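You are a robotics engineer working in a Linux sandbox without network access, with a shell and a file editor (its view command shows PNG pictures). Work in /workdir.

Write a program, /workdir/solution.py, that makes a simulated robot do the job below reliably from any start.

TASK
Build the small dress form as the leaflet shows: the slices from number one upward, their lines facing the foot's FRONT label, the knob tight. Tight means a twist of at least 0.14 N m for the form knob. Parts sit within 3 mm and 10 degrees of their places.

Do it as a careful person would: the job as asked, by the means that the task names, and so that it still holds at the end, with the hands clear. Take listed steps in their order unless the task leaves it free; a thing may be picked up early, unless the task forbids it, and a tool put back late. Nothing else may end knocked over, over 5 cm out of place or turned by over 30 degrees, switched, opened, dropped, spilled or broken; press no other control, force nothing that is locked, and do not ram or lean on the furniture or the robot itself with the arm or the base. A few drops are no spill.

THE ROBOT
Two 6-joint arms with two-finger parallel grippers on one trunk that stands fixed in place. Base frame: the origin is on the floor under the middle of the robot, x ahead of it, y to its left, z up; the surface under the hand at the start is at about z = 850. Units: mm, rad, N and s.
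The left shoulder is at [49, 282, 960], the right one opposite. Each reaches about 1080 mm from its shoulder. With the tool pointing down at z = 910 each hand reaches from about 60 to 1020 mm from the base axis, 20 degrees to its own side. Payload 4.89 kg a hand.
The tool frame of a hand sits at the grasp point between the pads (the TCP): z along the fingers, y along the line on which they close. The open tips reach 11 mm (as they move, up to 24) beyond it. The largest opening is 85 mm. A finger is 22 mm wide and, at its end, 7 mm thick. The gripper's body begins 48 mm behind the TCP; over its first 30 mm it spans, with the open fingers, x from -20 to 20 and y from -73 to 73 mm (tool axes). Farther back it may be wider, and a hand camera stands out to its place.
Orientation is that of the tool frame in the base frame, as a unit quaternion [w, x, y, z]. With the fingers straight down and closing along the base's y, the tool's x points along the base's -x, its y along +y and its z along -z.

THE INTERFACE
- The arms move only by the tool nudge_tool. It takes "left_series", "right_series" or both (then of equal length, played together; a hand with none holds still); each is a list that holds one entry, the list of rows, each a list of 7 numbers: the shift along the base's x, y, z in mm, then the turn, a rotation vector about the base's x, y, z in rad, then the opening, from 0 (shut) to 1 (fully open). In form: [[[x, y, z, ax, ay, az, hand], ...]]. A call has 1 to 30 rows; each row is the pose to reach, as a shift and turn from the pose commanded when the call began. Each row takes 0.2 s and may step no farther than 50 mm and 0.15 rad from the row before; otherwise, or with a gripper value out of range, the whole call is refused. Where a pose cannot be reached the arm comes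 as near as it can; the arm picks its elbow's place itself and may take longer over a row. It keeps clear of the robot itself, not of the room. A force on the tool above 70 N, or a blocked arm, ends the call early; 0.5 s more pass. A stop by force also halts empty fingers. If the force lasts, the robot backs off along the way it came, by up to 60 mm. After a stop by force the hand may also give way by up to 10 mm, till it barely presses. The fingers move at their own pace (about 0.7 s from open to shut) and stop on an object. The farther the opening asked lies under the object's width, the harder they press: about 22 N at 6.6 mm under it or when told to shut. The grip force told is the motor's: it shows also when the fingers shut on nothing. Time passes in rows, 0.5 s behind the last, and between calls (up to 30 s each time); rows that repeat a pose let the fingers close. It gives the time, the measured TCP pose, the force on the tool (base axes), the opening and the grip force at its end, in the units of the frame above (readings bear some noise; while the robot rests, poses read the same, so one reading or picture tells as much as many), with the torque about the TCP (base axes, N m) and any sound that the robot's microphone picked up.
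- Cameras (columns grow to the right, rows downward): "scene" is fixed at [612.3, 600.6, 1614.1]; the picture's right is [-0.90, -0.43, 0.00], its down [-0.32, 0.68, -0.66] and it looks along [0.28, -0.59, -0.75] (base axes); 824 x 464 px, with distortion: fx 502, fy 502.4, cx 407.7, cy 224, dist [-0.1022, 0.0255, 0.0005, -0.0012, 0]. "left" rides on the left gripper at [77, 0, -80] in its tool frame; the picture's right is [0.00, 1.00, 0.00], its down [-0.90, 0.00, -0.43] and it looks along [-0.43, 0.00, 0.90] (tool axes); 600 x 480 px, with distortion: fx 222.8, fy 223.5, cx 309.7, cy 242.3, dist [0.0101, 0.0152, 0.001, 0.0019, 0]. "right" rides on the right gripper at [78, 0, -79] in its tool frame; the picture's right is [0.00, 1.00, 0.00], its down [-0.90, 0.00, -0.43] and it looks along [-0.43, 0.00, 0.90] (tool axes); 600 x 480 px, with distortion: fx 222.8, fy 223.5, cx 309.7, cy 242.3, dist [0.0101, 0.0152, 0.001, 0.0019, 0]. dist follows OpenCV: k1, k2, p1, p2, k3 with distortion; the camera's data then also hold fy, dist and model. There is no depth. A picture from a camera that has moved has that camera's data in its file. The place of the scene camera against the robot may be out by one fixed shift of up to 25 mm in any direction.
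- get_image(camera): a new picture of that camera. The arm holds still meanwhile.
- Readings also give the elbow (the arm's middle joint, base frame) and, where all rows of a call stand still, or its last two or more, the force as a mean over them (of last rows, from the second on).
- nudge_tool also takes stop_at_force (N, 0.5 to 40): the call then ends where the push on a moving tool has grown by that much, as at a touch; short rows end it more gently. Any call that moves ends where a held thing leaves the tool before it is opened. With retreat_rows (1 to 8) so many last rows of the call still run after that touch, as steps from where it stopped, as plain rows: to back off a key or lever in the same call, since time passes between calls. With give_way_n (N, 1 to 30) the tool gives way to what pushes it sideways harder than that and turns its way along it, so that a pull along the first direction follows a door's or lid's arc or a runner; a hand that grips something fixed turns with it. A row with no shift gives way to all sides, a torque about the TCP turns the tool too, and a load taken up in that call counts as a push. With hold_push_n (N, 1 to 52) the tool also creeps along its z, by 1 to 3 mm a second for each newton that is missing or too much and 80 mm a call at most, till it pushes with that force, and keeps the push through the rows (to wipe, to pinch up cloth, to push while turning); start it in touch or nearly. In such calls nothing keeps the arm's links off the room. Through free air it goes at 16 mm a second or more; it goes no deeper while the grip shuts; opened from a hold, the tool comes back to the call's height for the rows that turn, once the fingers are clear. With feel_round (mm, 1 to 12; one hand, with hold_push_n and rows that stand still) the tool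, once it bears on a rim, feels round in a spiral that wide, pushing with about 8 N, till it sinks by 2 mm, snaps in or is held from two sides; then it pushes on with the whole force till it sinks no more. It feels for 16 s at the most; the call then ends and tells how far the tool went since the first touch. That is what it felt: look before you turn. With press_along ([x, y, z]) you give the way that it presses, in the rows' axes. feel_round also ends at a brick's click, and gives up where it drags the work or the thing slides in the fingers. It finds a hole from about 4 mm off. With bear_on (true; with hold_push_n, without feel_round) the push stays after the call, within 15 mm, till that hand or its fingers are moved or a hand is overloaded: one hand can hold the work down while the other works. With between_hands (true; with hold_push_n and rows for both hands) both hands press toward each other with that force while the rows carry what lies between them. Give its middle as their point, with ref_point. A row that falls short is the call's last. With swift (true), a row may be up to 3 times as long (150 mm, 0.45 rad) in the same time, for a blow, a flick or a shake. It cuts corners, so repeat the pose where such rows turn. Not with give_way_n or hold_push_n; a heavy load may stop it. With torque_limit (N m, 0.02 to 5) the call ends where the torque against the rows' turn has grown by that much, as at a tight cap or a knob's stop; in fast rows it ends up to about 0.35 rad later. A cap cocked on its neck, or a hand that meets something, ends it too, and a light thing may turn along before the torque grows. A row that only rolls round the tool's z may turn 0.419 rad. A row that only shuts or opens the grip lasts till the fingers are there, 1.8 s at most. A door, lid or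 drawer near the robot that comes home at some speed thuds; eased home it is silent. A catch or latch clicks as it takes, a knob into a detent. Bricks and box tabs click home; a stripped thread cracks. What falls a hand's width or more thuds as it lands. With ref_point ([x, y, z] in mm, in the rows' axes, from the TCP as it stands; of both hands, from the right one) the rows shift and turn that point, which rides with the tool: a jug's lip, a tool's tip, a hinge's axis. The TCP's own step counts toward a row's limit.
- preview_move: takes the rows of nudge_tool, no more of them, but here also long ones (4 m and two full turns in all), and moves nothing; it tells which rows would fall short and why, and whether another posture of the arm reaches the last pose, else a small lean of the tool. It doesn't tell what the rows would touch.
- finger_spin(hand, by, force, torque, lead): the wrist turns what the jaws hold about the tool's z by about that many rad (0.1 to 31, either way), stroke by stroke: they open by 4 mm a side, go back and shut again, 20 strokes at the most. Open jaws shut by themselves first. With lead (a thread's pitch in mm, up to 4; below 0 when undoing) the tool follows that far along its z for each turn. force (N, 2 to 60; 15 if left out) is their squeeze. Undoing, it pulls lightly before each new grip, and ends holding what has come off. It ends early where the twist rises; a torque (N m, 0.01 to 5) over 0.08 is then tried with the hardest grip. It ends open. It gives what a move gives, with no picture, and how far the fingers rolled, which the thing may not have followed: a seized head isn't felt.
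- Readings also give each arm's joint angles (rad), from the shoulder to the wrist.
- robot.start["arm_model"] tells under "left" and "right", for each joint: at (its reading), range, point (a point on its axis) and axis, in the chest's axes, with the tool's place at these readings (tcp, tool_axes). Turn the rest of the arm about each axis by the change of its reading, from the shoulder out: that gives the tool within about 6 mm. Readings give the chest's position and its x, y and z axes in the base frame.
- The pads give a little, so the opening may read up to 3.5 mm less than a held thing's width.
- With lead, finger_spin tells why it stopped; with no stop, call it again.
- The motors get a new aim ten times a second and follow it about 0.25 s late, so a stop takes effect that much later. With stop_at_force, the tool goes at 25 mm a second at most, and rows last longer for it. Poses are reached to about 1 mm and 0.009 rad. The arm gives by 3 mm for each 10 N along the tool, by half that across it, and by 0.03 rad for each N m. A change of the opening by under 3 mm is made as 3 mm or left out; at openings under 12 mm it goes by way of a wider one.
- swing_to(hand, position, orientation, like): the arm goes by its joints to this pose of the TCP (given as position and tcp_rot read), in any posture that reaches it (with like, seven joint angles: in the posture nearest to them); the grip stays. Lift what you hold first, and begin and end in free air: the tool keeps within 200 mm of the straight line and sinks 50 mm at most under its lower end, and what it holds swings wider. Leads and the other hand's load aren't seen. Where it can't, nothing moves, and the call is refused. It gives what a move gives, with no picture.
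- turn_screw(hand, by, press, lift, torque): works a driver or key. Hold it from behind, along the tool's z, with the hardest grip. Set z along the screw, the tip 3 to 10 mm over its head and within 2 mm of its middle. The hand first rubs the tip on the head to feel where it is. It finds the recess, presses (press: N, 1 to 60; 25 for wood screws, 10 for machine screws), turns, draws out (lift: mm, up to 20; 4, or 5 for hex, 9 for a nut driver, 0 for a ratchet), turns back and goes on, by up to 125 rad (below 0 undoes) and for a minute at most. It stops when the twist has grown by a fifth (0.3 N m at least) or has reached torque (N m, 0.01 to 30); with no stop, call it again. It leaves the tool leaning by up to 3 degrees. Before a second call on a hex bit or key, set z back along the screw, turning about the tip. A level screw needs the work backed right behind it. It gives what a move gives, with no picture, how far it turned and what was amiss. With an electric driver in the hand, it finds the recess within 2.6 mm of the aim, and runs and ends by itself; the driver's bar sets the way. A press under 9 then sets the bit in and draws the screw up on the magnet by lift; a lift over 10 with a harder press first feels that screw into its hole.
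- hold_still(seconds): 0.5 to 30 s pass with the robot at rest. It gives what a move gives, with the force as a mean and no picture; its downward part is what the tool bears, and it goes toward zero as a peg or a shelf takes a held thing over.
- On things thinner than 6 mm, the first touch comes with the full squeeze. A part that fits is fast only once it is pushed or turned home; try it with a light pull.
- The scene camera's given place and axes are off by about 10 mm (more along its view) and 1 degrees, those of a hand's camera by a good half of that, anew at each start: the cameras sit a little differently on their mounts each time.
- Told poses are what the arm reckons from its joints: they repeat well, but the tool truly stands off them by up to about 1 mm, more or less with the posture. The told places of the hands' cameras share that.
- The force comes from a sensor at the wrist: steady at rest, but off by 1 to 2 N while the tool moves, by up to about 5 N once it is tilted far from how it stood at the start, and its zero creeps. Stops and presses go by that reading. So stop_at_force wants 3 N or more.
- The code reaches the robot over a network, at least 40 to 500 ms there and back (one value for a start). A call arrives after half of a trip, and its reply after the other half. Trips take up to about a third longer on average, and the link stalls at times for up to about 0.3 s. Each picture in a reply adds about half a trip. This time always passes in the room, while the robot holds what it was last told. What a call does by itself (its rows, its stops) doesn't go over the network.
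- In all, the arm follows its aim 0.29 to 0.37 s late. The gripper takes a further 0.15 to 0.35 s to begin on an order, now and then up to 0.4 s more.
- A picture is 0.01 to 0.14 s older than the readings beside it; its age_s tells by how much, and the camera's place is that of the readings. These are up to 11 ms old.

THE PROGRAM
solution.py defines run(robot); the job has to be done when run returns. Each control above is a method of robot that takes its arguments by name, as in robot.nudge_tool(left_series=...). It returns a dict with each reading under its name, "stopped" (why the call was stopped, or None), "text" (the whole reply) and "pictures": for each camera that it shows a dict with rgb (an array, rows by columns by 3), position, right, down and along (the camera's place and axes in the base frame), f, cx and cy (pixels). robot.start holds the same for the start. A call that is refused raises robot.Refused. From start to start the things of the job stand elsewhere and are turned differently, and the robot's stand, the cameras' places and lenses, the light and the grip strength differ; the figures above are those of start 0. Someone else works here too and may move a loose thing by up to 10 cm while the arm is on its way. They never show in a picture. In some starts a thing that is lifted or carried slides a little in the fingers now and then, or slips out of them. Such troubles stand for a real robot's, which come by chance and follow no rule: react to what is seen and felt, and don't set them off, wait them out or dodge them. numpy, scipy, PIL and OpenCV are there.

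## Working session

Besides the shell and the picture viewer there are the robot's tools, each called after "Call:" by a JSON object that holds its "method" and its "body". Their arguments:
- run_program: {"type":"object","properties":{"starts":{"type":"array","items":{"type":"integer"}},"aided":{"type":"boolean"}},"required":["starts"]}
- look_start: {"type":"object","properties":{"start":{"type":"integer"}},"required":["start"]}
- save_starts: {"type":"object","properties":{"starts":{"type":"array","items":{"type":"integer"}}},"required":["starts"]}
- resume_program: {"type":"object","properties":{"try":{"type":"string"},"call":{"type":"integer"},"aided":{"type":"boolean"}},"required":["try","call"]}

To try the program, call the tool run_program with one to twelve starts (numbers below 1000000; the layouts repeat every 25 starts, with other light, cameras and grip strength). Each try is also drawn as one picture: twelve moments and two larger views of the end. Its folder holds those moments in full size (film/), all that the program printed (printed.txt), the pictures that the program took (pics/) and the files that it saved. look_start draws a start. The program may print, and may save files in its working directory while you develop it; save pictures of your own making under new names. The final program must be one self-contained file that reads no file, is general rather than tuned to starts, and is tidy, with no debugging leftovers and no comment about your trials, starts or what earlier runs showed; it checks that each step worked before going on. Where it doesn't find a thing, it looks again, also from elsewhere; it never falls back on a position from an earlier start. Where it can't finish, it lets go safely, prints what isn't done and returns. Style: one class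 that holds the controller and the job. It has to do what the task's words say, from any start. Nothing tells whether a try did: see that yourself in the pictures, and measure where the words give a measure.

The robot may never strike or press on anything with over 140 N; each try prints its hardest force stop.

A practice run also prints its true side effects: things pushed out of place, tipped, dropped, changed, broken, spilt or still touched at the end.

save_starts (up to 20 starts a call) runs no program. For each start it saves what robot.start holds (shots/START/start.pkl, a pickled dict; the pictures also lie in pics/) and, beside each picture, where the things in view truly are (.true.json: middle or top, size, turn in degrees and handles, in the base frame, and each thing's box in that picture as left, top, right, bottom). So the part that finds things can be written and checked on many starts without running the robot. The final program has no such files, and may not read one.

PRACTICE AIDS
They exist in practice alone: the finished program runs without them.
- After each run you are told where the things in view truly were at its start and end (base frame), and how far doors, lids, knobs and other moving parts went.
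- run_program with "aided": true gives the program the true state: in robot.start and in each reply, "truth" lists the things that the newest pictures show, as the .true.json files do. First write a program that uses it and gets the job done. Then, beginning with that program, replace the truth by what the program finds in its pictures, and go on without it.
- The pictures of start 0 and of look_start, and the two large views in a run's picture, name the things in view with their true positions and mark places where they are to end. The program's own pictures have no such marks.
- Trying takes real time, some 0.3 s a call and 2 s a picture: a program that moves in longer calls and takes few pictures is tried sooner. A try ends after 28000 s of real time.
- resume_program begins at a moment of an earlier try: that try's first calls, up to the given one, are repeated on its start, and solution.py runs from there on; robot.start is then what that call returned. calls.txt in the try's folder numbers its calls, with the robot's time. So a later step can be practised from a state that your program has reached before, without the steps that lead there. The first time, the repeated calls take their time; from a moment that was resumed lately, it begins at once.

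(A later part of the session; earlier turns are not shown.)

```bash
cd /workdir && ls && cat src/a_head.py
```

```text
cal.pkl
common.py
det.pkl
dev.py
e1.py
e2.py
e3.py
e4.py
g1.py
geo.py
geo2.py
geo3.py
kin.py
kv.py
mont.py
off.py
pics
runs
shots
solution.py
src
start0
t1.py
t2.py
t3.py
t4.py
t5.py
tab.py
"""Builds the small dress form: pole, stem, hem plate, slices 1 to 13, neck, cap and knob.

Units are mm, rad, N and s. A pose is a 4 x 4 matrix. A part's frame sits in the middle of its
top face, with x along its slot and its front line toward -y; the foot's frame likewise sits at
the mouth of its socket, with the FRONT label toward -y. The pole's frame sits at its lower end.
"""
from types import SimpleNamespace

import cv2
import numpy as np
from scipy.optimize import least_squares
from scipy.spatial.transform import Rotation

UP = np.array([0.0, 0.0, 1.0])
SIDE = {'left': 1, 'right': -1}
OTHER = {'left': 'right', 'right': 'left'}

# Half length, depth behind and in front of the slot, height, and colour against the white board.
PARTS = {
    'foot': (17.0, 17.0, 17.0, 24.0, (0.30, 0.31, 0.33)),
    'stem': (13.2, 13.2, 13.2, 20.0, (0.55, 0.43, 0.37)),
    'hem plate': (40.0, 25.0, 25.0, 10.0, (0.48, 0.36, 0.31)),
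    'slice 1': (42.0, 28.0, 26.3, 13.4, (0.27, 0.27, 0.30)),
    'slice 2': (43.5, 31.0, 26.0, 13.4, (0.56, 0.40, 0.77)),
    'slice 3': (42.0, 29.0, 26.0, 13.4, (0.33, 0.49, 0.85)),
    'slice 4': (38.4, 25.2, 24.8, 13.4, (0.27, 0.74, 0.79)),
    'slice 5': (33.9, 21.0, 23.0, 13.4, (0.46, 0.72, 0.42)),
    'slice 6': (31.0, 19.2, 21.8, 13.4, (1.03, 0.92, 0.29)),
    'slice 7': (32.5, 20.0, 23.2, 13.4, (1.03, 0.58, 0.25)),
    'slice 8': (35.0, 21.7, 26.0, 13.4, (0.93, 0.27, 0.31)),
    'slice 9': (37.5, 23.0, 33.0, 13.4, (1.09, 0.76, 0.93)),
    'slice 10': (39.0, 25.0, 31.0, 13.4, (0.93, 0.78, 0.56)),
    'slice 11': (42.0, 25.0, 25.0, 13.4, (0.68, 0.71, 0.76)),
    'slice 12': (45.0, 22.0, 20.0, 13.4, (1.12, 1.13, 0.98)),
    'slice 13': (33.0, 18.1, 16.9, 13.4, (1.12, 1.16, 1.22)),
    'neck': (14.8, 14.8, 14.8, 16.0, (1.00, 0.85, 0.61)),
    'neck cap': (16.7, 16.7, 16.7, 8.0, (0.76, 0.60, 0.28)),
    'knob': (13.3, 13.3, 13.3, 26.0, (0.45, 0.33, 0.28)),
}
STACK = list(PARTS)[1:-1]
SLOT = (6.35, 4.35)         # half sizes of the slot in every part
POLE_LENGTH = 264.0         # with its stud
SOCKET_DEPTH = 24.0
FOOT_HEIGHT = 34.0
BOARD_THICKNESS = 9.0


def pose_of(position=(0, 0, 0), rotation=np.eye(3)):
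    pose = np.eye(4)
    pose[:3, :3], pose[:3, 3] = rotation, position
    return pose


def turn(vector):
    return cv2.Rodrigues(np.asarray(vector, float))[0]


def turn_vector(rotation):
    return Rotation.from_matrix(rotation).as_rotvec()


def apply(pose, points):
    return np.asarray(points, float) @ pose[:3, :3].T + pose[:3, 3]


def shifted(pose, by):
    return pose_of(pose[:3, 3] + by, pose[:3, :3])


def flat_pose(position, yaw):
    return pose_of(position, turn(yaw * UP))


def yaw_of(pose):
    return np.arctan2(pose[1, 0] - pose[0, 1], pose[0, 0] + pose[1, 1])


def tilt_of(pose):
    return np.arccos(np.clip(pose[2, 2], -1, 1))


def distance(a, b):
    return np.linalg.norm(a[:3, 3] - b[:3, 3])


def pointing(heading, lean):
    """Tool axes with the fingers leaning from straight down toward a heading (both in degrees).
    The camera is on the upper side for a positive lean."""
    heading, lean = np.radians([heading, lean])
    ahead = np.array([np.cos(heading), np.sin(heading), 0])
    x, z = np.cos(lean) * ahead + np.sin(lean) * UP, np.sin(lean) * ahead - np.cos(lean) * UP
    return np.column_stack([x, np.cross(z, x), z])


def ring(length, back, front, z, power=2.0, count=32):
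    angle = np.arange(count) * 2 * np.pi / count
    x, y = (np.sign(v) * np.abs(v) ** (2 / power) for v in (np.cos(angle), np.sin(angle)))
    return np.column_stack([length * x, np.where(y > 0, back, front) * y, np.full(count, z)])


def rectangle(x, y, z):
    return np.array([[x, y, z], [-x, y, z], [-x, -y, z], [x, -y, z]], float)


def pole_shape(start=0.0):
    """The pole from this height up: its bar and its stud."""
    foot = [rectangle(6, 4, min(start, 247))] if start else [rectangle(4.5, 2.5, 0), rectangle(6, 4, 3)]
    bar = foot + [rectangle(6, 4, 249), rectangle(4.5, 2.5, 253)]
    stud = [ring(r, r, r, z, count=12) for r, z in ((2.5, 253), (2.5, 263), (1.7, POLE_LENGTH))]
    return ([np.vstack(bar)] if start < 250 else []) + [np.vstack(stud)], []


def shape_of(name):
    """The convex solids of a part, as clouds of corners, and the closed curves on its top."""
    length, back, front, height = PARTS[name][:4]
    power = 2.0 if length == back else 2.43
    top, bottom = (ring(length, back, front, z, power) for z in (-0.3, 0.3 - height))
    if name == 'knob':
        return [np.vstack([ring(6, 6, 6, 0), top - 8 * UP, bottom])], []
    solids = [np.vstack([top, bottom])]
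    if name == 'foot':
        solids.append(np.vstack([ring(55, 55, 55, z, count=48) for z in (-height, -FOOT_HEIGHT)]))
    return solids, [rectangle(*SLOT, 0), top]


HALF_TURN = flat_pose((0, 0, 0), np.pi)
SHAPES = {'pole': pole_shape(), **{name: shape_of(name) for name in PARTS}}


def lowest(name, pose):
    return apply(pose, np.vstack(SHAPES[name][0]))[:, 2].min()


def middle_of(name, pose):
    return apply(pose, (POLE_LENGTH if name == 'pole' else -PARTS[name][3]) / 2 * UP)


def finger_reach(width):
    """How far the finger tips stand beyond the TCP at an opening."""
    return 11 + 0.93 * (np.sqrt(57.15 ** 2 - (width / 2 - 4.9) ** 2) - 43)


def hand_boxes(width):
    """Boxes (lowest and highest corner, tool axes) round the fingers, the body and the camera."""
    tip, pad = finger_reach(width), width / 2
    boxes = []
    for x, inner, outer, back, front in ((11, pad, pad + 9, tip - 20, tip), (11, pad, pad + 16, tip - 42, tip - 20),
                                         (20, pad - 4, pad + 27, tip - 60, tip - 42)):
        boxes += [[(-x, inner, back), (x, outer, front)], [(-x, -outer, back), (x, -inner, front)]]
    boxes += [[(-20, -73, -100), (20, 73, -48)], [(-40, -45, -200), (40, 45, -78)],
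              [(-55, -25, -118), (-30, 25, -78)], [(62, -14, -120), (98, 14, -79)], [(40, -14, -130), (62, 14, -90)]]
    return np.array(boxes, float)


def corners(box):
    return np.array([[box[i, 0], box[j, 1], box[k, 2]] for i in (0, 1) for j in (0, 1) for k in (0, 1)])


def project(view, points):
    """Pixels of base frame points."""
    local = (np.asarray(points, float) - view.camera[:3, 3]) @ view.camera[:3, :3]
    depth = np.maximum(local[..., 2], 0.2 * np.linalg.norm(local, axis=-1))
    x, y = local[..., 0] / depth, local[..., 1] / depth
    k1, k2, p1, p2, k3 = view.dist
    r = np.minimum(x * x + y * y, 4)
    gain = 1 + r * (k1 + r * (k2 + r * k3))
    bent = [x * gain + 2 * p1 * x * y + p2 * (r + 2 * x * x), y * gain + p1 * (r + 2 * y * y) + 2 * p2 * x * y]
    return np.stack(bent, -1) * view.focal + view.centre


def sight_point(view, pixel, z):
    """The point at height z that a pixel shows."""
    flat = cv2.undistortPoints(((pixel - view.centre) / view.focal).reshape(1, 1, 2), np.eye(3), view.dist)
    ray = view.camera[:3, :3] @ [*flat.ravel(), 1]
    return view.camera[:3, 3] + ray * (z - view.camera[2, 3]) / ray[2]


def sample(image, pixels):
    pixels = np.asarray(pixels, np.float32)
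    grid = pixels if pixels.ndim == 3 else pixels[None]
    values = cv2.remap(image, grid, None, cv2.INTER_LINEAR, borderMode=cv2.BORDER_CONSTANT)
    return values if pixels.ndim == 3 else values[0]


def contour(view, shape, pose, spacing=3.0):
    """Points along the edges that a part shows, with their pixels and normals in the picture."""
    solids, curves = shape
    loops = []
    for solid in solids:
        points = apply(pose, solid)
        hull = cv2.convexHull(project(view, points).astype(np.float32), returnPoints=False)
        loops.append(points[hull.ravel()])
    if (view.camera[:3, 3] - pose[:3, 3]) @ pose[:3, 2] > 0.25 * distance(view.camera, pose):
        loops += [apply(pose, curve) for curve in curves]
    start, end = np.vstack(loops), np.vstack([np.roll(loop, -1, 0) for loop in loops])
    span = project(view, end) - project(view, start)
    length = np.linalg.norm(span, axis=1) + 1e-6
    total = np.cumsum(length)
    along = np.arange(spacing / 2, total[-1], spacing)
    i = np.searchsorted(total, along)
    points = end[i] + ((total[i] - along) / length[i])[:, None] * (start - end)[i]
    return points, project(view, points), span[i, ::-1] * [1, -1] / length[i, None]


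def edge_strength(view, pixels, normals, offsets):
    """Colour gradient across an edge at these offsets from it, and the level that counts as clear."""
    offsets = np.r_[offsets[0] - 0.5, offsets, offsets[-1] + 0.5]
    profile = sample(view.image, pixels[:, None] + offsets[:, None] * normals[:, None])
    return np.linalg.norm(profile[:, 2:] - profile[:, :-2], axis=2), 4 + 0.07 * profile.mean((1, 2))


def fit(shape, pose, views, spread, reaches=(4, 3, 2, 1.5, 1.5)):
    """Moves a part's pose till its edges lie on those in the pictures. spread is how far the pose
    may be out: along x, y, z and about them. Gives the pose and the share of its edges that match."""
    spread, moved, share = np.asarray(spread, float), np.zeros(6), 0.0
    for reach in reaches:
        rows, errors, weights = [], [], []
        for view in views:
            points, pixels, normals = contour(view, shape, pose)
            shown = sample(view.free, pixels) > 0
            if shown.sum() < 10:
                continue
            points, pixels, normals = points[shown], pixels[shown], normals[shown]
            offsets = np.arange(-reach - 1, reach + 1.1, 0.5)
            strength, clear = edge_strength(view, pixels, normals, offsets)
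            middle = strength[:, 1:-1]
            peak = (middle >= strength[:, :-2]) & (middle > strength[:, 2:])
            rank = peak * np.sqrt(middle) * np.exp(-0.5 * (offsets[1:-1] / reach) ** 2)
            best, index = rank.argmax(1) + 1, np.arange(len(points))
            before, top, after = (strength[index, best + k] for k in (-1, 0, 1))
            errors.append(offsets[best] + 0.25 * (before - after) / np.minimum(before - 2 * top + after, -1e-3)
                          * (rank.max(1) > 0))
            weights.append(np.clip(top / clear - 0.4, 0, 1) * (rank.max(1) > 0))
            slope = ((project(view, points[:, None] + 0.1 * np.eye(3)) - pixels[:, None]) * normals[:, None]).sum(2) * 10
            rows.append(np.hstack([slope, np.cross(points - pose[:3, 3], slope)]))
        if not rows:
            return pose, 0.0
        rows, errors, weights = np.vstack(rows), np.concatenate(errors), np.concatenate(weights)
        step = np.zeros(6)
        for _ in range(3):
            trust = weights / (1 + ((errors - rows @ step) / (0.3 * reach)) ** 2)
            step = np.linalg.solve((rows.T * trust) @ rows + np.diag(spread ** -2), (rows.T * trust) @ errors - moved / spread ** 2)
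        moved += step
        pose = pose_of(pose[:3, 3] + step[:3], turn(step[3:]) @ pose[:3, :3])
        share = np.mean(np.minimum(2 * weights, 1) * (np.abs(errors - rows @ step) < 0.9))
    return pose, share


def scan(shape, poses, view, radius):
    """Of these poses, each shifted by up to radius pixels, the one whose edges match best."""
    steps = 1.5 * np.arange(-(radius // 1.5), radius // 1.5 + 1)
    shifts = np.stack(np.meshgrid(steps, steps), -1).reshape(-1, 2)
    best = (-1.0, poses[0])
    for pose in poses:
        _, pixels, normals = contour(view, shape, pose, 4.0)
        shown = sample(view.free, pixels) > 0
        if shown.sum() < 10:
            continue
        grid, across = pixels[shown] + shifts[:, None], 1.2 * normals[shown]
        inner, outer = sample(view.image, grid - across), sample(view.image, grid + across)
        score = np.minimum(np.linalg.norm(outer - inner, axis=2) / (20 + 0.1 * (inner + outer).mean(2)), 1).mean(1)
        if score.max() > best[0]:
            pixel = project(view, pose[:3, 3]) + shifts[score.argmax()]
            best = (score.max(), pose_of(sight_point(view, pixel, pose[2, 3]), pose[:3, :3]))
    return best[1]


def patch(view, pose, xs, ys):
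    """The colours on a grid in a pose's x y plane, and which of them are in view."""
    x, y = np.meshgrid(xs, ys, indexing='ij')
    pixels = project(view, apply(pose, np.stack([x, y, 0 * x], -1)))
    return sample(view.image, pixels), sample(view.free, pixels) > 0


def colour_miss(name, colour, white):
    """How unlike a part's colour this one is; hue counts more than brightness."""
    misses = []
    for light in np.arange(-0.5, 0.51, 0.1):
        expected = np.minimum(np.array(PARTS[name][4]) * white * np.exp(light), 255)
        misses.append(np.hypot(np.linalg.norm(np.log((colour + 20) / (expected + 20)), axis=-1), 0.4 * light))
    return np.min(misses, axis=0)


def front_mark(name, pose, view):
    """How clearly the line and number of a slice, or the foot's label, show for this pose."""
    def tone(xs, ys, on=pose):
        colours, shown = patch(view, on, xs, ys)
        return np.log(colours.mean(2) + 30) if shown.mean() > 0.9 else np.full(shown.shape, np.nan)
    if name == 'foot':
        label = tone(np.arange(-26, 27), np.arange(-44, -24), shifted(pose, -SOCKET_DEPTH * UP))
        return np.array([np.ptp(np.percentile(label, [10, 90]))])
    across = tone(np.arange(-4, 4.1, 0.5), np.arange(2, 6.1) - PARTS[name][2]).mean(1)
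    line = np.abs(across[6:11] - (across[0] + across[-1]) / 2).max()
    return np.array([line, 2 * tone(np.arange(13, 25), np.arange(-6, 7)).std()])


def facing(name, pose, views):
    """Above 0 if the marks are where this pose puts them, below 0 if they fit its half turn."""
    if name != 'foot' and not name.startswith('slice'):
        return 1.0
    return sum(np.nansum(front_mark(name, pose, view) - front_mark(name, pose @ HALF_TURN, view)) for view in views)


def faced(name, pose, views):
    return pose if facing(name, pose, views) >= 0 else pose @ HALF_TURN


def top_view(view, z, step=1.5):
    """The picture laid onto the plane at height z: colours, what is in view, and x and y of each cell."""
    radius = np.clip(1.5 * (view.camera[2, 3] - z), 60, 350)
    steps = np.arange(-radius, radius + 0.1, step)
    below = pose_of((*view.camera[:2, 3], z))
    colours, shown = patch(view, below, steps, steps)
    shown &= np.hypot(*np.meshgrid(steps, steps)) < radius
    return colours, shown, steps + below[0, 3], steps + below[1, 3]


def board_colour(view, level):
    """The colour of the white board: the palest large area under the camera."""
    colours, shown = top_view(view, level, 6.0)[:2]
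    colours = colours[shown] if shown.any() else np.full((1, 3), 200.0)
    return np.median(colours[colours.min(1) >= np.percentile(colours.min(1), 75)], axis=0)


def peaks(score, size, least):
    """Cells at which a score has a peak, the highest first."""
    cells = np.argwhere((score == cv2.dilate(score, np.ones((size, size)))) & (score > least))
    return cells[np.argsort(-score[tuple(cells.T)])]


def slot_at(view, point):
    """Pose of the slot near a point and the colour round it, or None if there is no slot."""
    steps = np.arange(-14, 14.1, 0.5)
    x, y = np.meshgrid(steps, steps, indexing='ij')
    radius = np.hypot(x, y)
    for _ in range(2):
        colours, shown = patch(view, pose_of(point), steps, steps)
        if shown[radius < 10].mean() < 0.95:
            return None
        rim = (radius > 9.5) & (radius < 12) & shown
        tone = colours.max(2)
        face, floor = np.median(tone[rim]), np.percentile(tone[radius < 6], 15)
        if face + 12 < 1.3 * (floor + 12):
            return None
        dark = np.clip((face - tone) / (face - floor) * 2 - 0.5, 0, 1) * (radius < 9.5)
        point = point + np.array([(dark * x).sum(), (dark * y).sum(), 0]) / dark.sum()
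    yaws = np.radians(np.arange(0, 180, 10))[:, None, None]
    u, v = x * np.cos(yaws) + y * np.sin(yaws), y * np.cos(yaws) - x * np.sin(yaws)
    slots = (np.abs(u) < SLOT[0]) & (np.abs(v) < SLOT[1])
    overlap = np.minimum(slots, dark).sum((1, 2)) / np.maximum(slots, dark).sum((1, 2))
    if overlap.max() < 0.55 or np.ptp(np.percentile(tone[rim], [20, 80])) > face - floor:
        return None
    return flat_pose(point, yaws[overlap.argmax()].item()), np.median(colours[rim], axis=0)


def rested(name, rotation, view, pixel, level):
    """The pose with this rotation whose origin shows at a pixel and which rests on a level."""
    return pose_of(sight_point(view, pixel, level - lowest(name, pose_of(rotation=rotation))), rotation)


def best_fit(name, guesses, views, level, lean=0.02):
    """The best score and pose from these guesses; floating or sunken poses count less."""
    best = (0.0, guesses[0])
    for guess in guesses:
        pose, share = fit(SHAPES[name], guess, views, (5, 5, 4, lean, lean, 0.3))
        miss = abs(lowest(name, pose) - level + BOARD_THICKNESS / 2)
        best = max(best, (share - 0.02 * max(0, miss - 10), pose), key=lambda entry: entry[0])
        if best[0] > 0.8 and lean < 0.1:
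            break
    return best


def find_slotted(view, level, names=PARTS):
    """Sightings (score, name, pose) of the parts that lie slot up near this level."""
    colours, shown, xs, ys = top_view(view, level + 13)
    tone = np.log(colours.max(2) + 12) * shown
    depth = cv2.GaussianBlur(cv2.morphologyEx(tone, cv2.MORPH_BLACKHAT, np.ones((13, 13))) * shown, (0, 0), 1.8)
    sightings = []
    for i, j in peaks(depth, 7, 0.12)[:60]:
        slot = slot_at(view, np.array([xs[i], ys[j], level + 13]))
        if slot is None:
            continue
        rotation, pixel, guesses = slot[0][:3, :3], project(view, slot[0][:3, 3]), []
        misses = {name: colour_miss(name, slot[1], view.white) * (0.6 if name == 'neck cap' else 1)
                  for name in ['foot', *STACK]}
        likely = [name for name in sorted(misses, key=misses.get)[:4] if misses[name] < 0.45]
        if not any(name in names for name in likely):
            continue
        for name in likely:
            flat = [faced(name, rested(name, rotation, view, pixel, z), [view]) for z in (level, level - 7)]
            score, pose = best_fit(name, flat, [view], level)
            guesses.append((score - 0.6 * misses[name], name, pose))
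        if max(guess[0] for guess in guesses) < 0.6:
            for name in likely[:2]:
                leaning = [rested(name, turn(0.3 * axis) @ rotation, view, pixel, level - BOARD_THICKNESS)
                           for axis in ring(1, 1, 1, 0, count=6)]
                score, pose = best_fit(name, [faced(name, pose, [view]) for pose in leaning], [view], level, 0.2)
                guesses.append((score - 0.1 - 0.6 * misses[name], name, pose))
        score, name, pose = max(guesses, key=lambda guess: guess[0])
        if score > 0.45 and name in names:
            sightings.append((score, name, pose))
    return sightings


def find_by_colour(view, level, name):
    """Sightings of a part by its colour and outline alone, upright or on its side."""
    length, back, _, height = PARTS[name][:4]
    colours, shown, xs, ys = top_view(view, level + 10, 2.5)
    alike = (np.exp(-(colour_miss(name, colours, view.white) / 0.25) ** 2) * shown).astype(np.float32)
    blobs = cv2.GaussianBlur(alike, (0, 0), 3) - cv2.GaussianBlur(alike, (0, 0), length / 2)
    spins = [turn(yaw * UP) for yaw in np.radians(np.arange(0, 360 if name == 'knob' else 180, 15))]
    upright = [np.eye(3)] if length == back else spins
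    sightings = []
    for i, j in peaks(blobs, 9, 0.15)[:5]:
        pixel, guesses = project(view, (xs[i], ys[j], level + 10)), []
        for rotations in (upright, [spin @ turn((np.pi / 2, 0, 0)) for spin in spins]):
            for z in (level, level - 7):
                poses = [shifted(rested(name, rotation, view, pixel, z), height / 2 * rotation[:, 2]) for rotation in rotations]
                poses = [shifted(pose, (z - lowest(name, pose)) * UP) for pose in poses]
                guesses.append(scan(SHAPES[name], poses, view, 2200 / distance(view.camera, poses[0])))
        for guess in guesses:
            score, pose = best_fit(name, [guess], [view], level)
            if score > 0.6:
                sightings.append((score - 0.1 * (tilt_of(pose) > 1), name, pose))
    return sightings


def find_pole(view, level):
    """Sightings of the lying pole: a long narrow band with the same ground on both sides."""
    colours, shown, xs, ys = top_view(view, level + 15, 2.0)
    tone, size, bands = np.where(shown[..., None], np.log(colours + 30), np.nan).astype(np.float32), len(xs), []
    for degrees in range(0, 180, 2):
        spin = cv2.getRotationMatrix2D(((size - 1) / 2,) * 2, degrees, 1)
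        image = cv2.warpAffine(tone, spin, (size, size), flags=cv2.INTER_NEAREST, borderValue=(np.nan,) * 3)
        near, far = image - np.roll(image, 7, 0), image - np.roll(image, -7, 0)
        ridge = np.minimum(np.abs(near).sum(2), np.abs(far).sum(2)) - 0.5 * np.abs(near - far).sum(2)
        score = cv2.blur(np.nan_to_num(np.clip(ridge, -0.1, 0.25)), (129, 3))
        row, column = np.unravel_index(score.argmax(), score.shape)
        j, i = cv2.invertAffineTransform(spin) @ [column, row, 1]
        bands.append((score.max(), xs[0] + 2 * i, ys[0] + 2 * j, np.radians(90 - degrees)))
    _, x, y, yaw = max(bands)
    sightings = []
    for end in (0, np.pi):
        for roll in (0, np.pi / 2):
            rotation = turn((yaw + end + np.pi / 2) * UP) @ turn((np.pi / 2, 0, 0)) @ turn(roll * UP)
            poses = [pose_of((x, y, level + 13) + (slide - POLE_LENGTH / 2) * rotation[:, 2], rotation) for slide in range(-24, 25, 4)]
            pose = fit(SHAPES['pole'], poses[6], [view], (5, 5, 4, 0.02, 0.02, 0.05), (8, 6, 4, 3))[0]
            pose = max((pose @ pose_of(slide * UP) for slide in np.arange(-30, 30, 1.5)), key=lambda pose: pole_ends(pose, [view]))
            pose, share = fit(SHAPES['pole'], pose, [view], (3, 3, 4, 0.02, 0.02, 0.05))
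            if share > 0.5:
                sightings.append(((share + pole_ends(pose, [view])) / 2, 'pole', pose))
    return sightings


def pole_ends(pose, views):
    """How well the two ends of the pole match the pictures at this pose."""
    scores = [0.0]
    for view in views:
        points, pixels, normals = contour(view, SHAPES['pole'], pose, 1.5)
        along = (points - pose[:3, 3]) @ pose[:3, 2]
        ends = ((along < 4) | (along > 248)) & (sample(view.free, pixels) > 0)
        if ends.sum() > 10:
            strength, clear = edge_strength(view, pixels[ends], normals[ends], np.zeros(1))
            scores.append(np.mean(np.minimum(strength[:, 0] / clear / 2, 1)))
    return max(scores)


def settle_sightings(sightings):
    """One pose for each name: that which most sightings agree on, no two things in one place."""
    middles = np.array([middle_of(name, pose)[:2] for _, name, pose in sightings]).reshape(-1, 2)
    ranked = []
    for (score, name, pose), middle in zip(sightings, middles):
        near = np.linalg.norm(middles - middle, axis=1) < 18
        votes = sum(other[0] ** 3 for other, close in zip(sightings, near) if close and other[1] == name)
        ranked.append((votes + 0.5 * score, name, pose, middle))
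    chosen = {}
    for _, name, pose, middle in sorted(ranked, key=lambda entry: -entry[0]):
        taken = [middle_of(other, place)[:2] for other, place in chosen.items() if 'pole' not in (name, other)]
        if name not in chosen and all(np.linalg.norm(middle - spot) > 18 for spot in taken):
            chosen[name] = pose
    return chosen


def find_board(views, centre):
    """Pose and half sizes of the white board on which this point lies."""
    xs, ys = np.arange(-390, 391, 3.0), np.arange(-720, 721, 3.0)
    votes = np.zeros((len(xs), len(ys)))
    for view in views:
        colours, shown = patch(view, pose_of(centre), xs, ys)
        x, y = np.meshgrid(xs + centre[0] - view.camera[0, 3], ys + centre[1] - view.camera[1, 3], indexing='ij')
        shown &= np.hypot(x, y) < 1.5 * (view.camera[2, 3] - centre[2])
        tint = np.log((colours + 10) / (view.white + 10))
        votes += shown * np.where((np.ptp(tint, axis=2) < 0.1) & (tint.mean(2) > -0.6), 1, -0.7)
    count, labels, stats, _ = cv2.connectedComponentsWithStats(cv2.morphologyEx((votes > 0).astype(np.uint8), cv2.MORPH_OPEN, np.ones((3, 3))))
    near = labels[100:160, 200:280]
    cells = np.argwhere(labels == np.bincount(near[near > 0], minlength=count).argmax())
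    (x, y), size, degrees = cv2.minAreaRect((cells * 3.0 + (xs[0], ys[0])).astype(np.float32))
    return flat_pose(centre + (x, y, 0), np.radians(degrees)), np.array(size) / 2 + 1.5
```

```bash
cd /workdir && cat src/b_test.py; for f in off.py t1.py t2.py t3.py; do echo "#### $f"; cat $f; done
```

```text
class DressForm:
    def __init__(self, robot):
        self.robot = robot
        self.reading = robot.start
        self.correction = {hand: np.eye(4) for hand in SIDE}
        self.offset = {hand: np.zeros(3) for hand in SIDE}
        self.mount = {hand: np.linalg.inv(self.measured(hand)) @ self.told_camera(robot.start['pictures'][hand])
                      for hand in SIDE}

    def measured(self, hand):
        w, x, y, z = self.reading[hand + '_tcp_rot']
        return pose_of(self.reading[hand + '_position'] + self.offset[hand], Rotation.from_quat([x, y, z, w]).as_matrix())

    @staticmethod
    def told_camera(picture):
        u, _, v = np.linalg.svd(np.column_stack([picture['right'], picture['down'], picture['along']]))
        return pose_of(picture['position'], u @ v)

    def view_of(self, hand, picture, width):
        told = shifted(self.told_camera(picture), self.offset[hand])
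        view = SimpleNamespace(
            hand=hand, told=told, camera=told @ self.correction[hand], tool=told @ np.linalg.inv(self.mount[hand]),
            focal=np.array([picture['f'], picture['fy']]), centre=np.array([picture['cx'], picture['cy']]) - 0.5,
            dist=np.array(picture['dist'], float), image=cv2.GaussianBlur(picture['rgb'].astype(np.float32), (0, 0), 0.7))
        view.free = np.zeros(view.image.shape[:2], np.uint8)
        view.free[6:-4, 4:-4] = 1
        for box in hand_boxes(width)[:7]:
            hull = cv2.convexHull(project(view, apply(view.tool, corners(box))).round().astype(np.int32))
            cv2.fillConvexPoly(view.free, hull, 0)
        view.free = cv2.erode(view.free, np.ones((5, 5)))
        view.white = board_colour(view, 859)
        return view
#### off.py
"""offline harness"""
import sys,glob,pickle,time,importlib
import numpy as np,cv2
np.set_printoptions(suppress=True,precision=2,linewidth=200)
from common import truth,start,save,loadpic
import solution as S
from solution import *
NAMES={'form stem':'stem','hem plate':'hem plate','form neck':'neck','brass neck cap':'neck cap','form knob':'knob','dress form foot':'foot','form pole':'pole'}
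for i,c in enumerate('black purple blue teal green yellow orange red pink beige grey cream white'.split()): NAMES[c+' cork slice']=f'slice {i+1}'
def tr(s): return {NAMES[n]:t for n,t in truth(s%25).items() if n in NAMES}
class Fake:
    Refused=Exception
    def __init__(s,st): s.start=st
def recs(s): return pickle.load(open(sorted(glob.glob(f'/workdir/runs/00[67]_start{s}/recs.pkl'))[0],'rb'))['recs']
STARTS=[0,1,4,6,11,12,14,16,19,23,24]
#### t1.py
from off import *
cal=pickle.load(open('cal.pkl','rb'))
def bot(s,calibrated=True):
    d=DressForm(Fake(start(s)))
    if calibrated:
      for h in SIDE:
        c=cal[s,h][0]; d.correction[h]=pose_of(c[3:6],turn(c[:3]).T)
    return d
if __name__=='__main__':
  col={};rows=[]
  for s in STARTS:
    d=bot(s); T=tr(s); T['foot']=dict(centre=np.array(T['pole']['centre'])+[126,5,0],yaw=-90)
    t0=time.time(); cnt={}; bad=[]
    for k,r in enumerate(recs(s)):
        v=d.view_of(r['h'],r['pic'],85)
        for n,(sc,p,c) in find_slotted(v,PARTS,859).items():
            if n in T:
                e=np.linalg.norm(p[:2,3]-T[n]['centre'][:2]); dy=(np.degrees(yaw_of(p))-T[n]['yaw']); m=360 if n.startswith(('sl','fo')) else 180; dy=(dy+m/2)%m-m/2
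                if e>12 or abs(dy)>12: bad.append((k,n,round(sc,2),int(e),int(dy)))
                else: col.setdefault(n,[]).append([*c,sc]); cnt[n]=cnt.get(n,0)+1
    print(s,round(time.time()-t0,1),'few:',{n:cnt.get(n,0) for n in PARTS if cnt.get(n,0)<4 and n!='knob'},bad)
  for n in PARTS:
    if n in col: c=np.array(col[n]); print(n,len(c),np.median(c,0),np.percentile(c,5,0),np.percentile(c,95,0))
#### t2.py
from t1 import *
from multiprocessing import Pool
cv2.setNumThreads(1)
def one(s):
    d=bot(s); out=[]; t=np.zeros(3); V=[]
    for k,r in enumerate(recs(s)):
        v=d.view_of(r['h'],r['pic'],85); V.append(v)
        t0=time.time(); a=find_slotted(v,859); t1=time.time()
        if k in (10,11,12,14): a+=find_by_colour(v,859,'knob')
        if s==14 and k<9: a+=find_by_colour(v,859,'stem')
        t2=time.time()
        if k%9 in (2,4,7,8): a+=find_pole(v,859)
        t+=[t1-t0,t2-t1,time.time()-t2]
        out+=[(k,*x) for x in a]
    return out,t,find_board(V,np.array([*(np.array(tr(s)['pole']['centre'][:2])+[126,5]),859]))
if __name__=='__main__':
    pickle.dump(dict(zip(STARTS,Pool(2).map(one,STARTS))),open('det.pkl','wb'))
#### t3.py
from t1 import *
D=pickle.load(open('det.pkl','rb'))
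for s,(out,t,B) in D.items():
    T=tr(s); T['foot']=dict(centre=np.array(T['pole']['centre'])+[126,5,0],yaw=-90)
    C=settle_sightings([o[1:] for o in out]); msg=[]
    for n in SHAPES:
        if n not in C: msg.append('MISSING '+n); continue
        p=C[n]; m=middle_of(n,p); o=[x for x in out if x[2]==n]; g=[x for x in o if np.linalg.norm(middle_of(n,x[3])[:2]-m[:2])<18]
        if n in T:
            e=np.linalg.norm(m[:2]-T[n]['centre'][:2])
            if e>5: msg.append(f'OFF {n} {e:.0f}')
        if n in('neck','knob','pole') or tilt_of(p)>0.1: msg.append(f'{n}{m.round().astype(int)} t{np.degrees(tilt_of(p)):.0f} n{len({x[0] for x in g})} {max(x[1] for x in g):.2f}'+(f' dir{p[1,2]:.0f} roll{p[2,0]:.0f}' if n=='pole' else ''))
        w=[x for x in o if not any(x is y for y in g)]
        if w and max(x[1] for x in w)>0.6: msg.append(f'false {n} {len(w)} {max(x[1] for x in w):.2f}')
    print(s,t.round(),B[0][:2,3].round()-T['foot']['centre'][:2],B[1].round(),'; '.join(msg))
```

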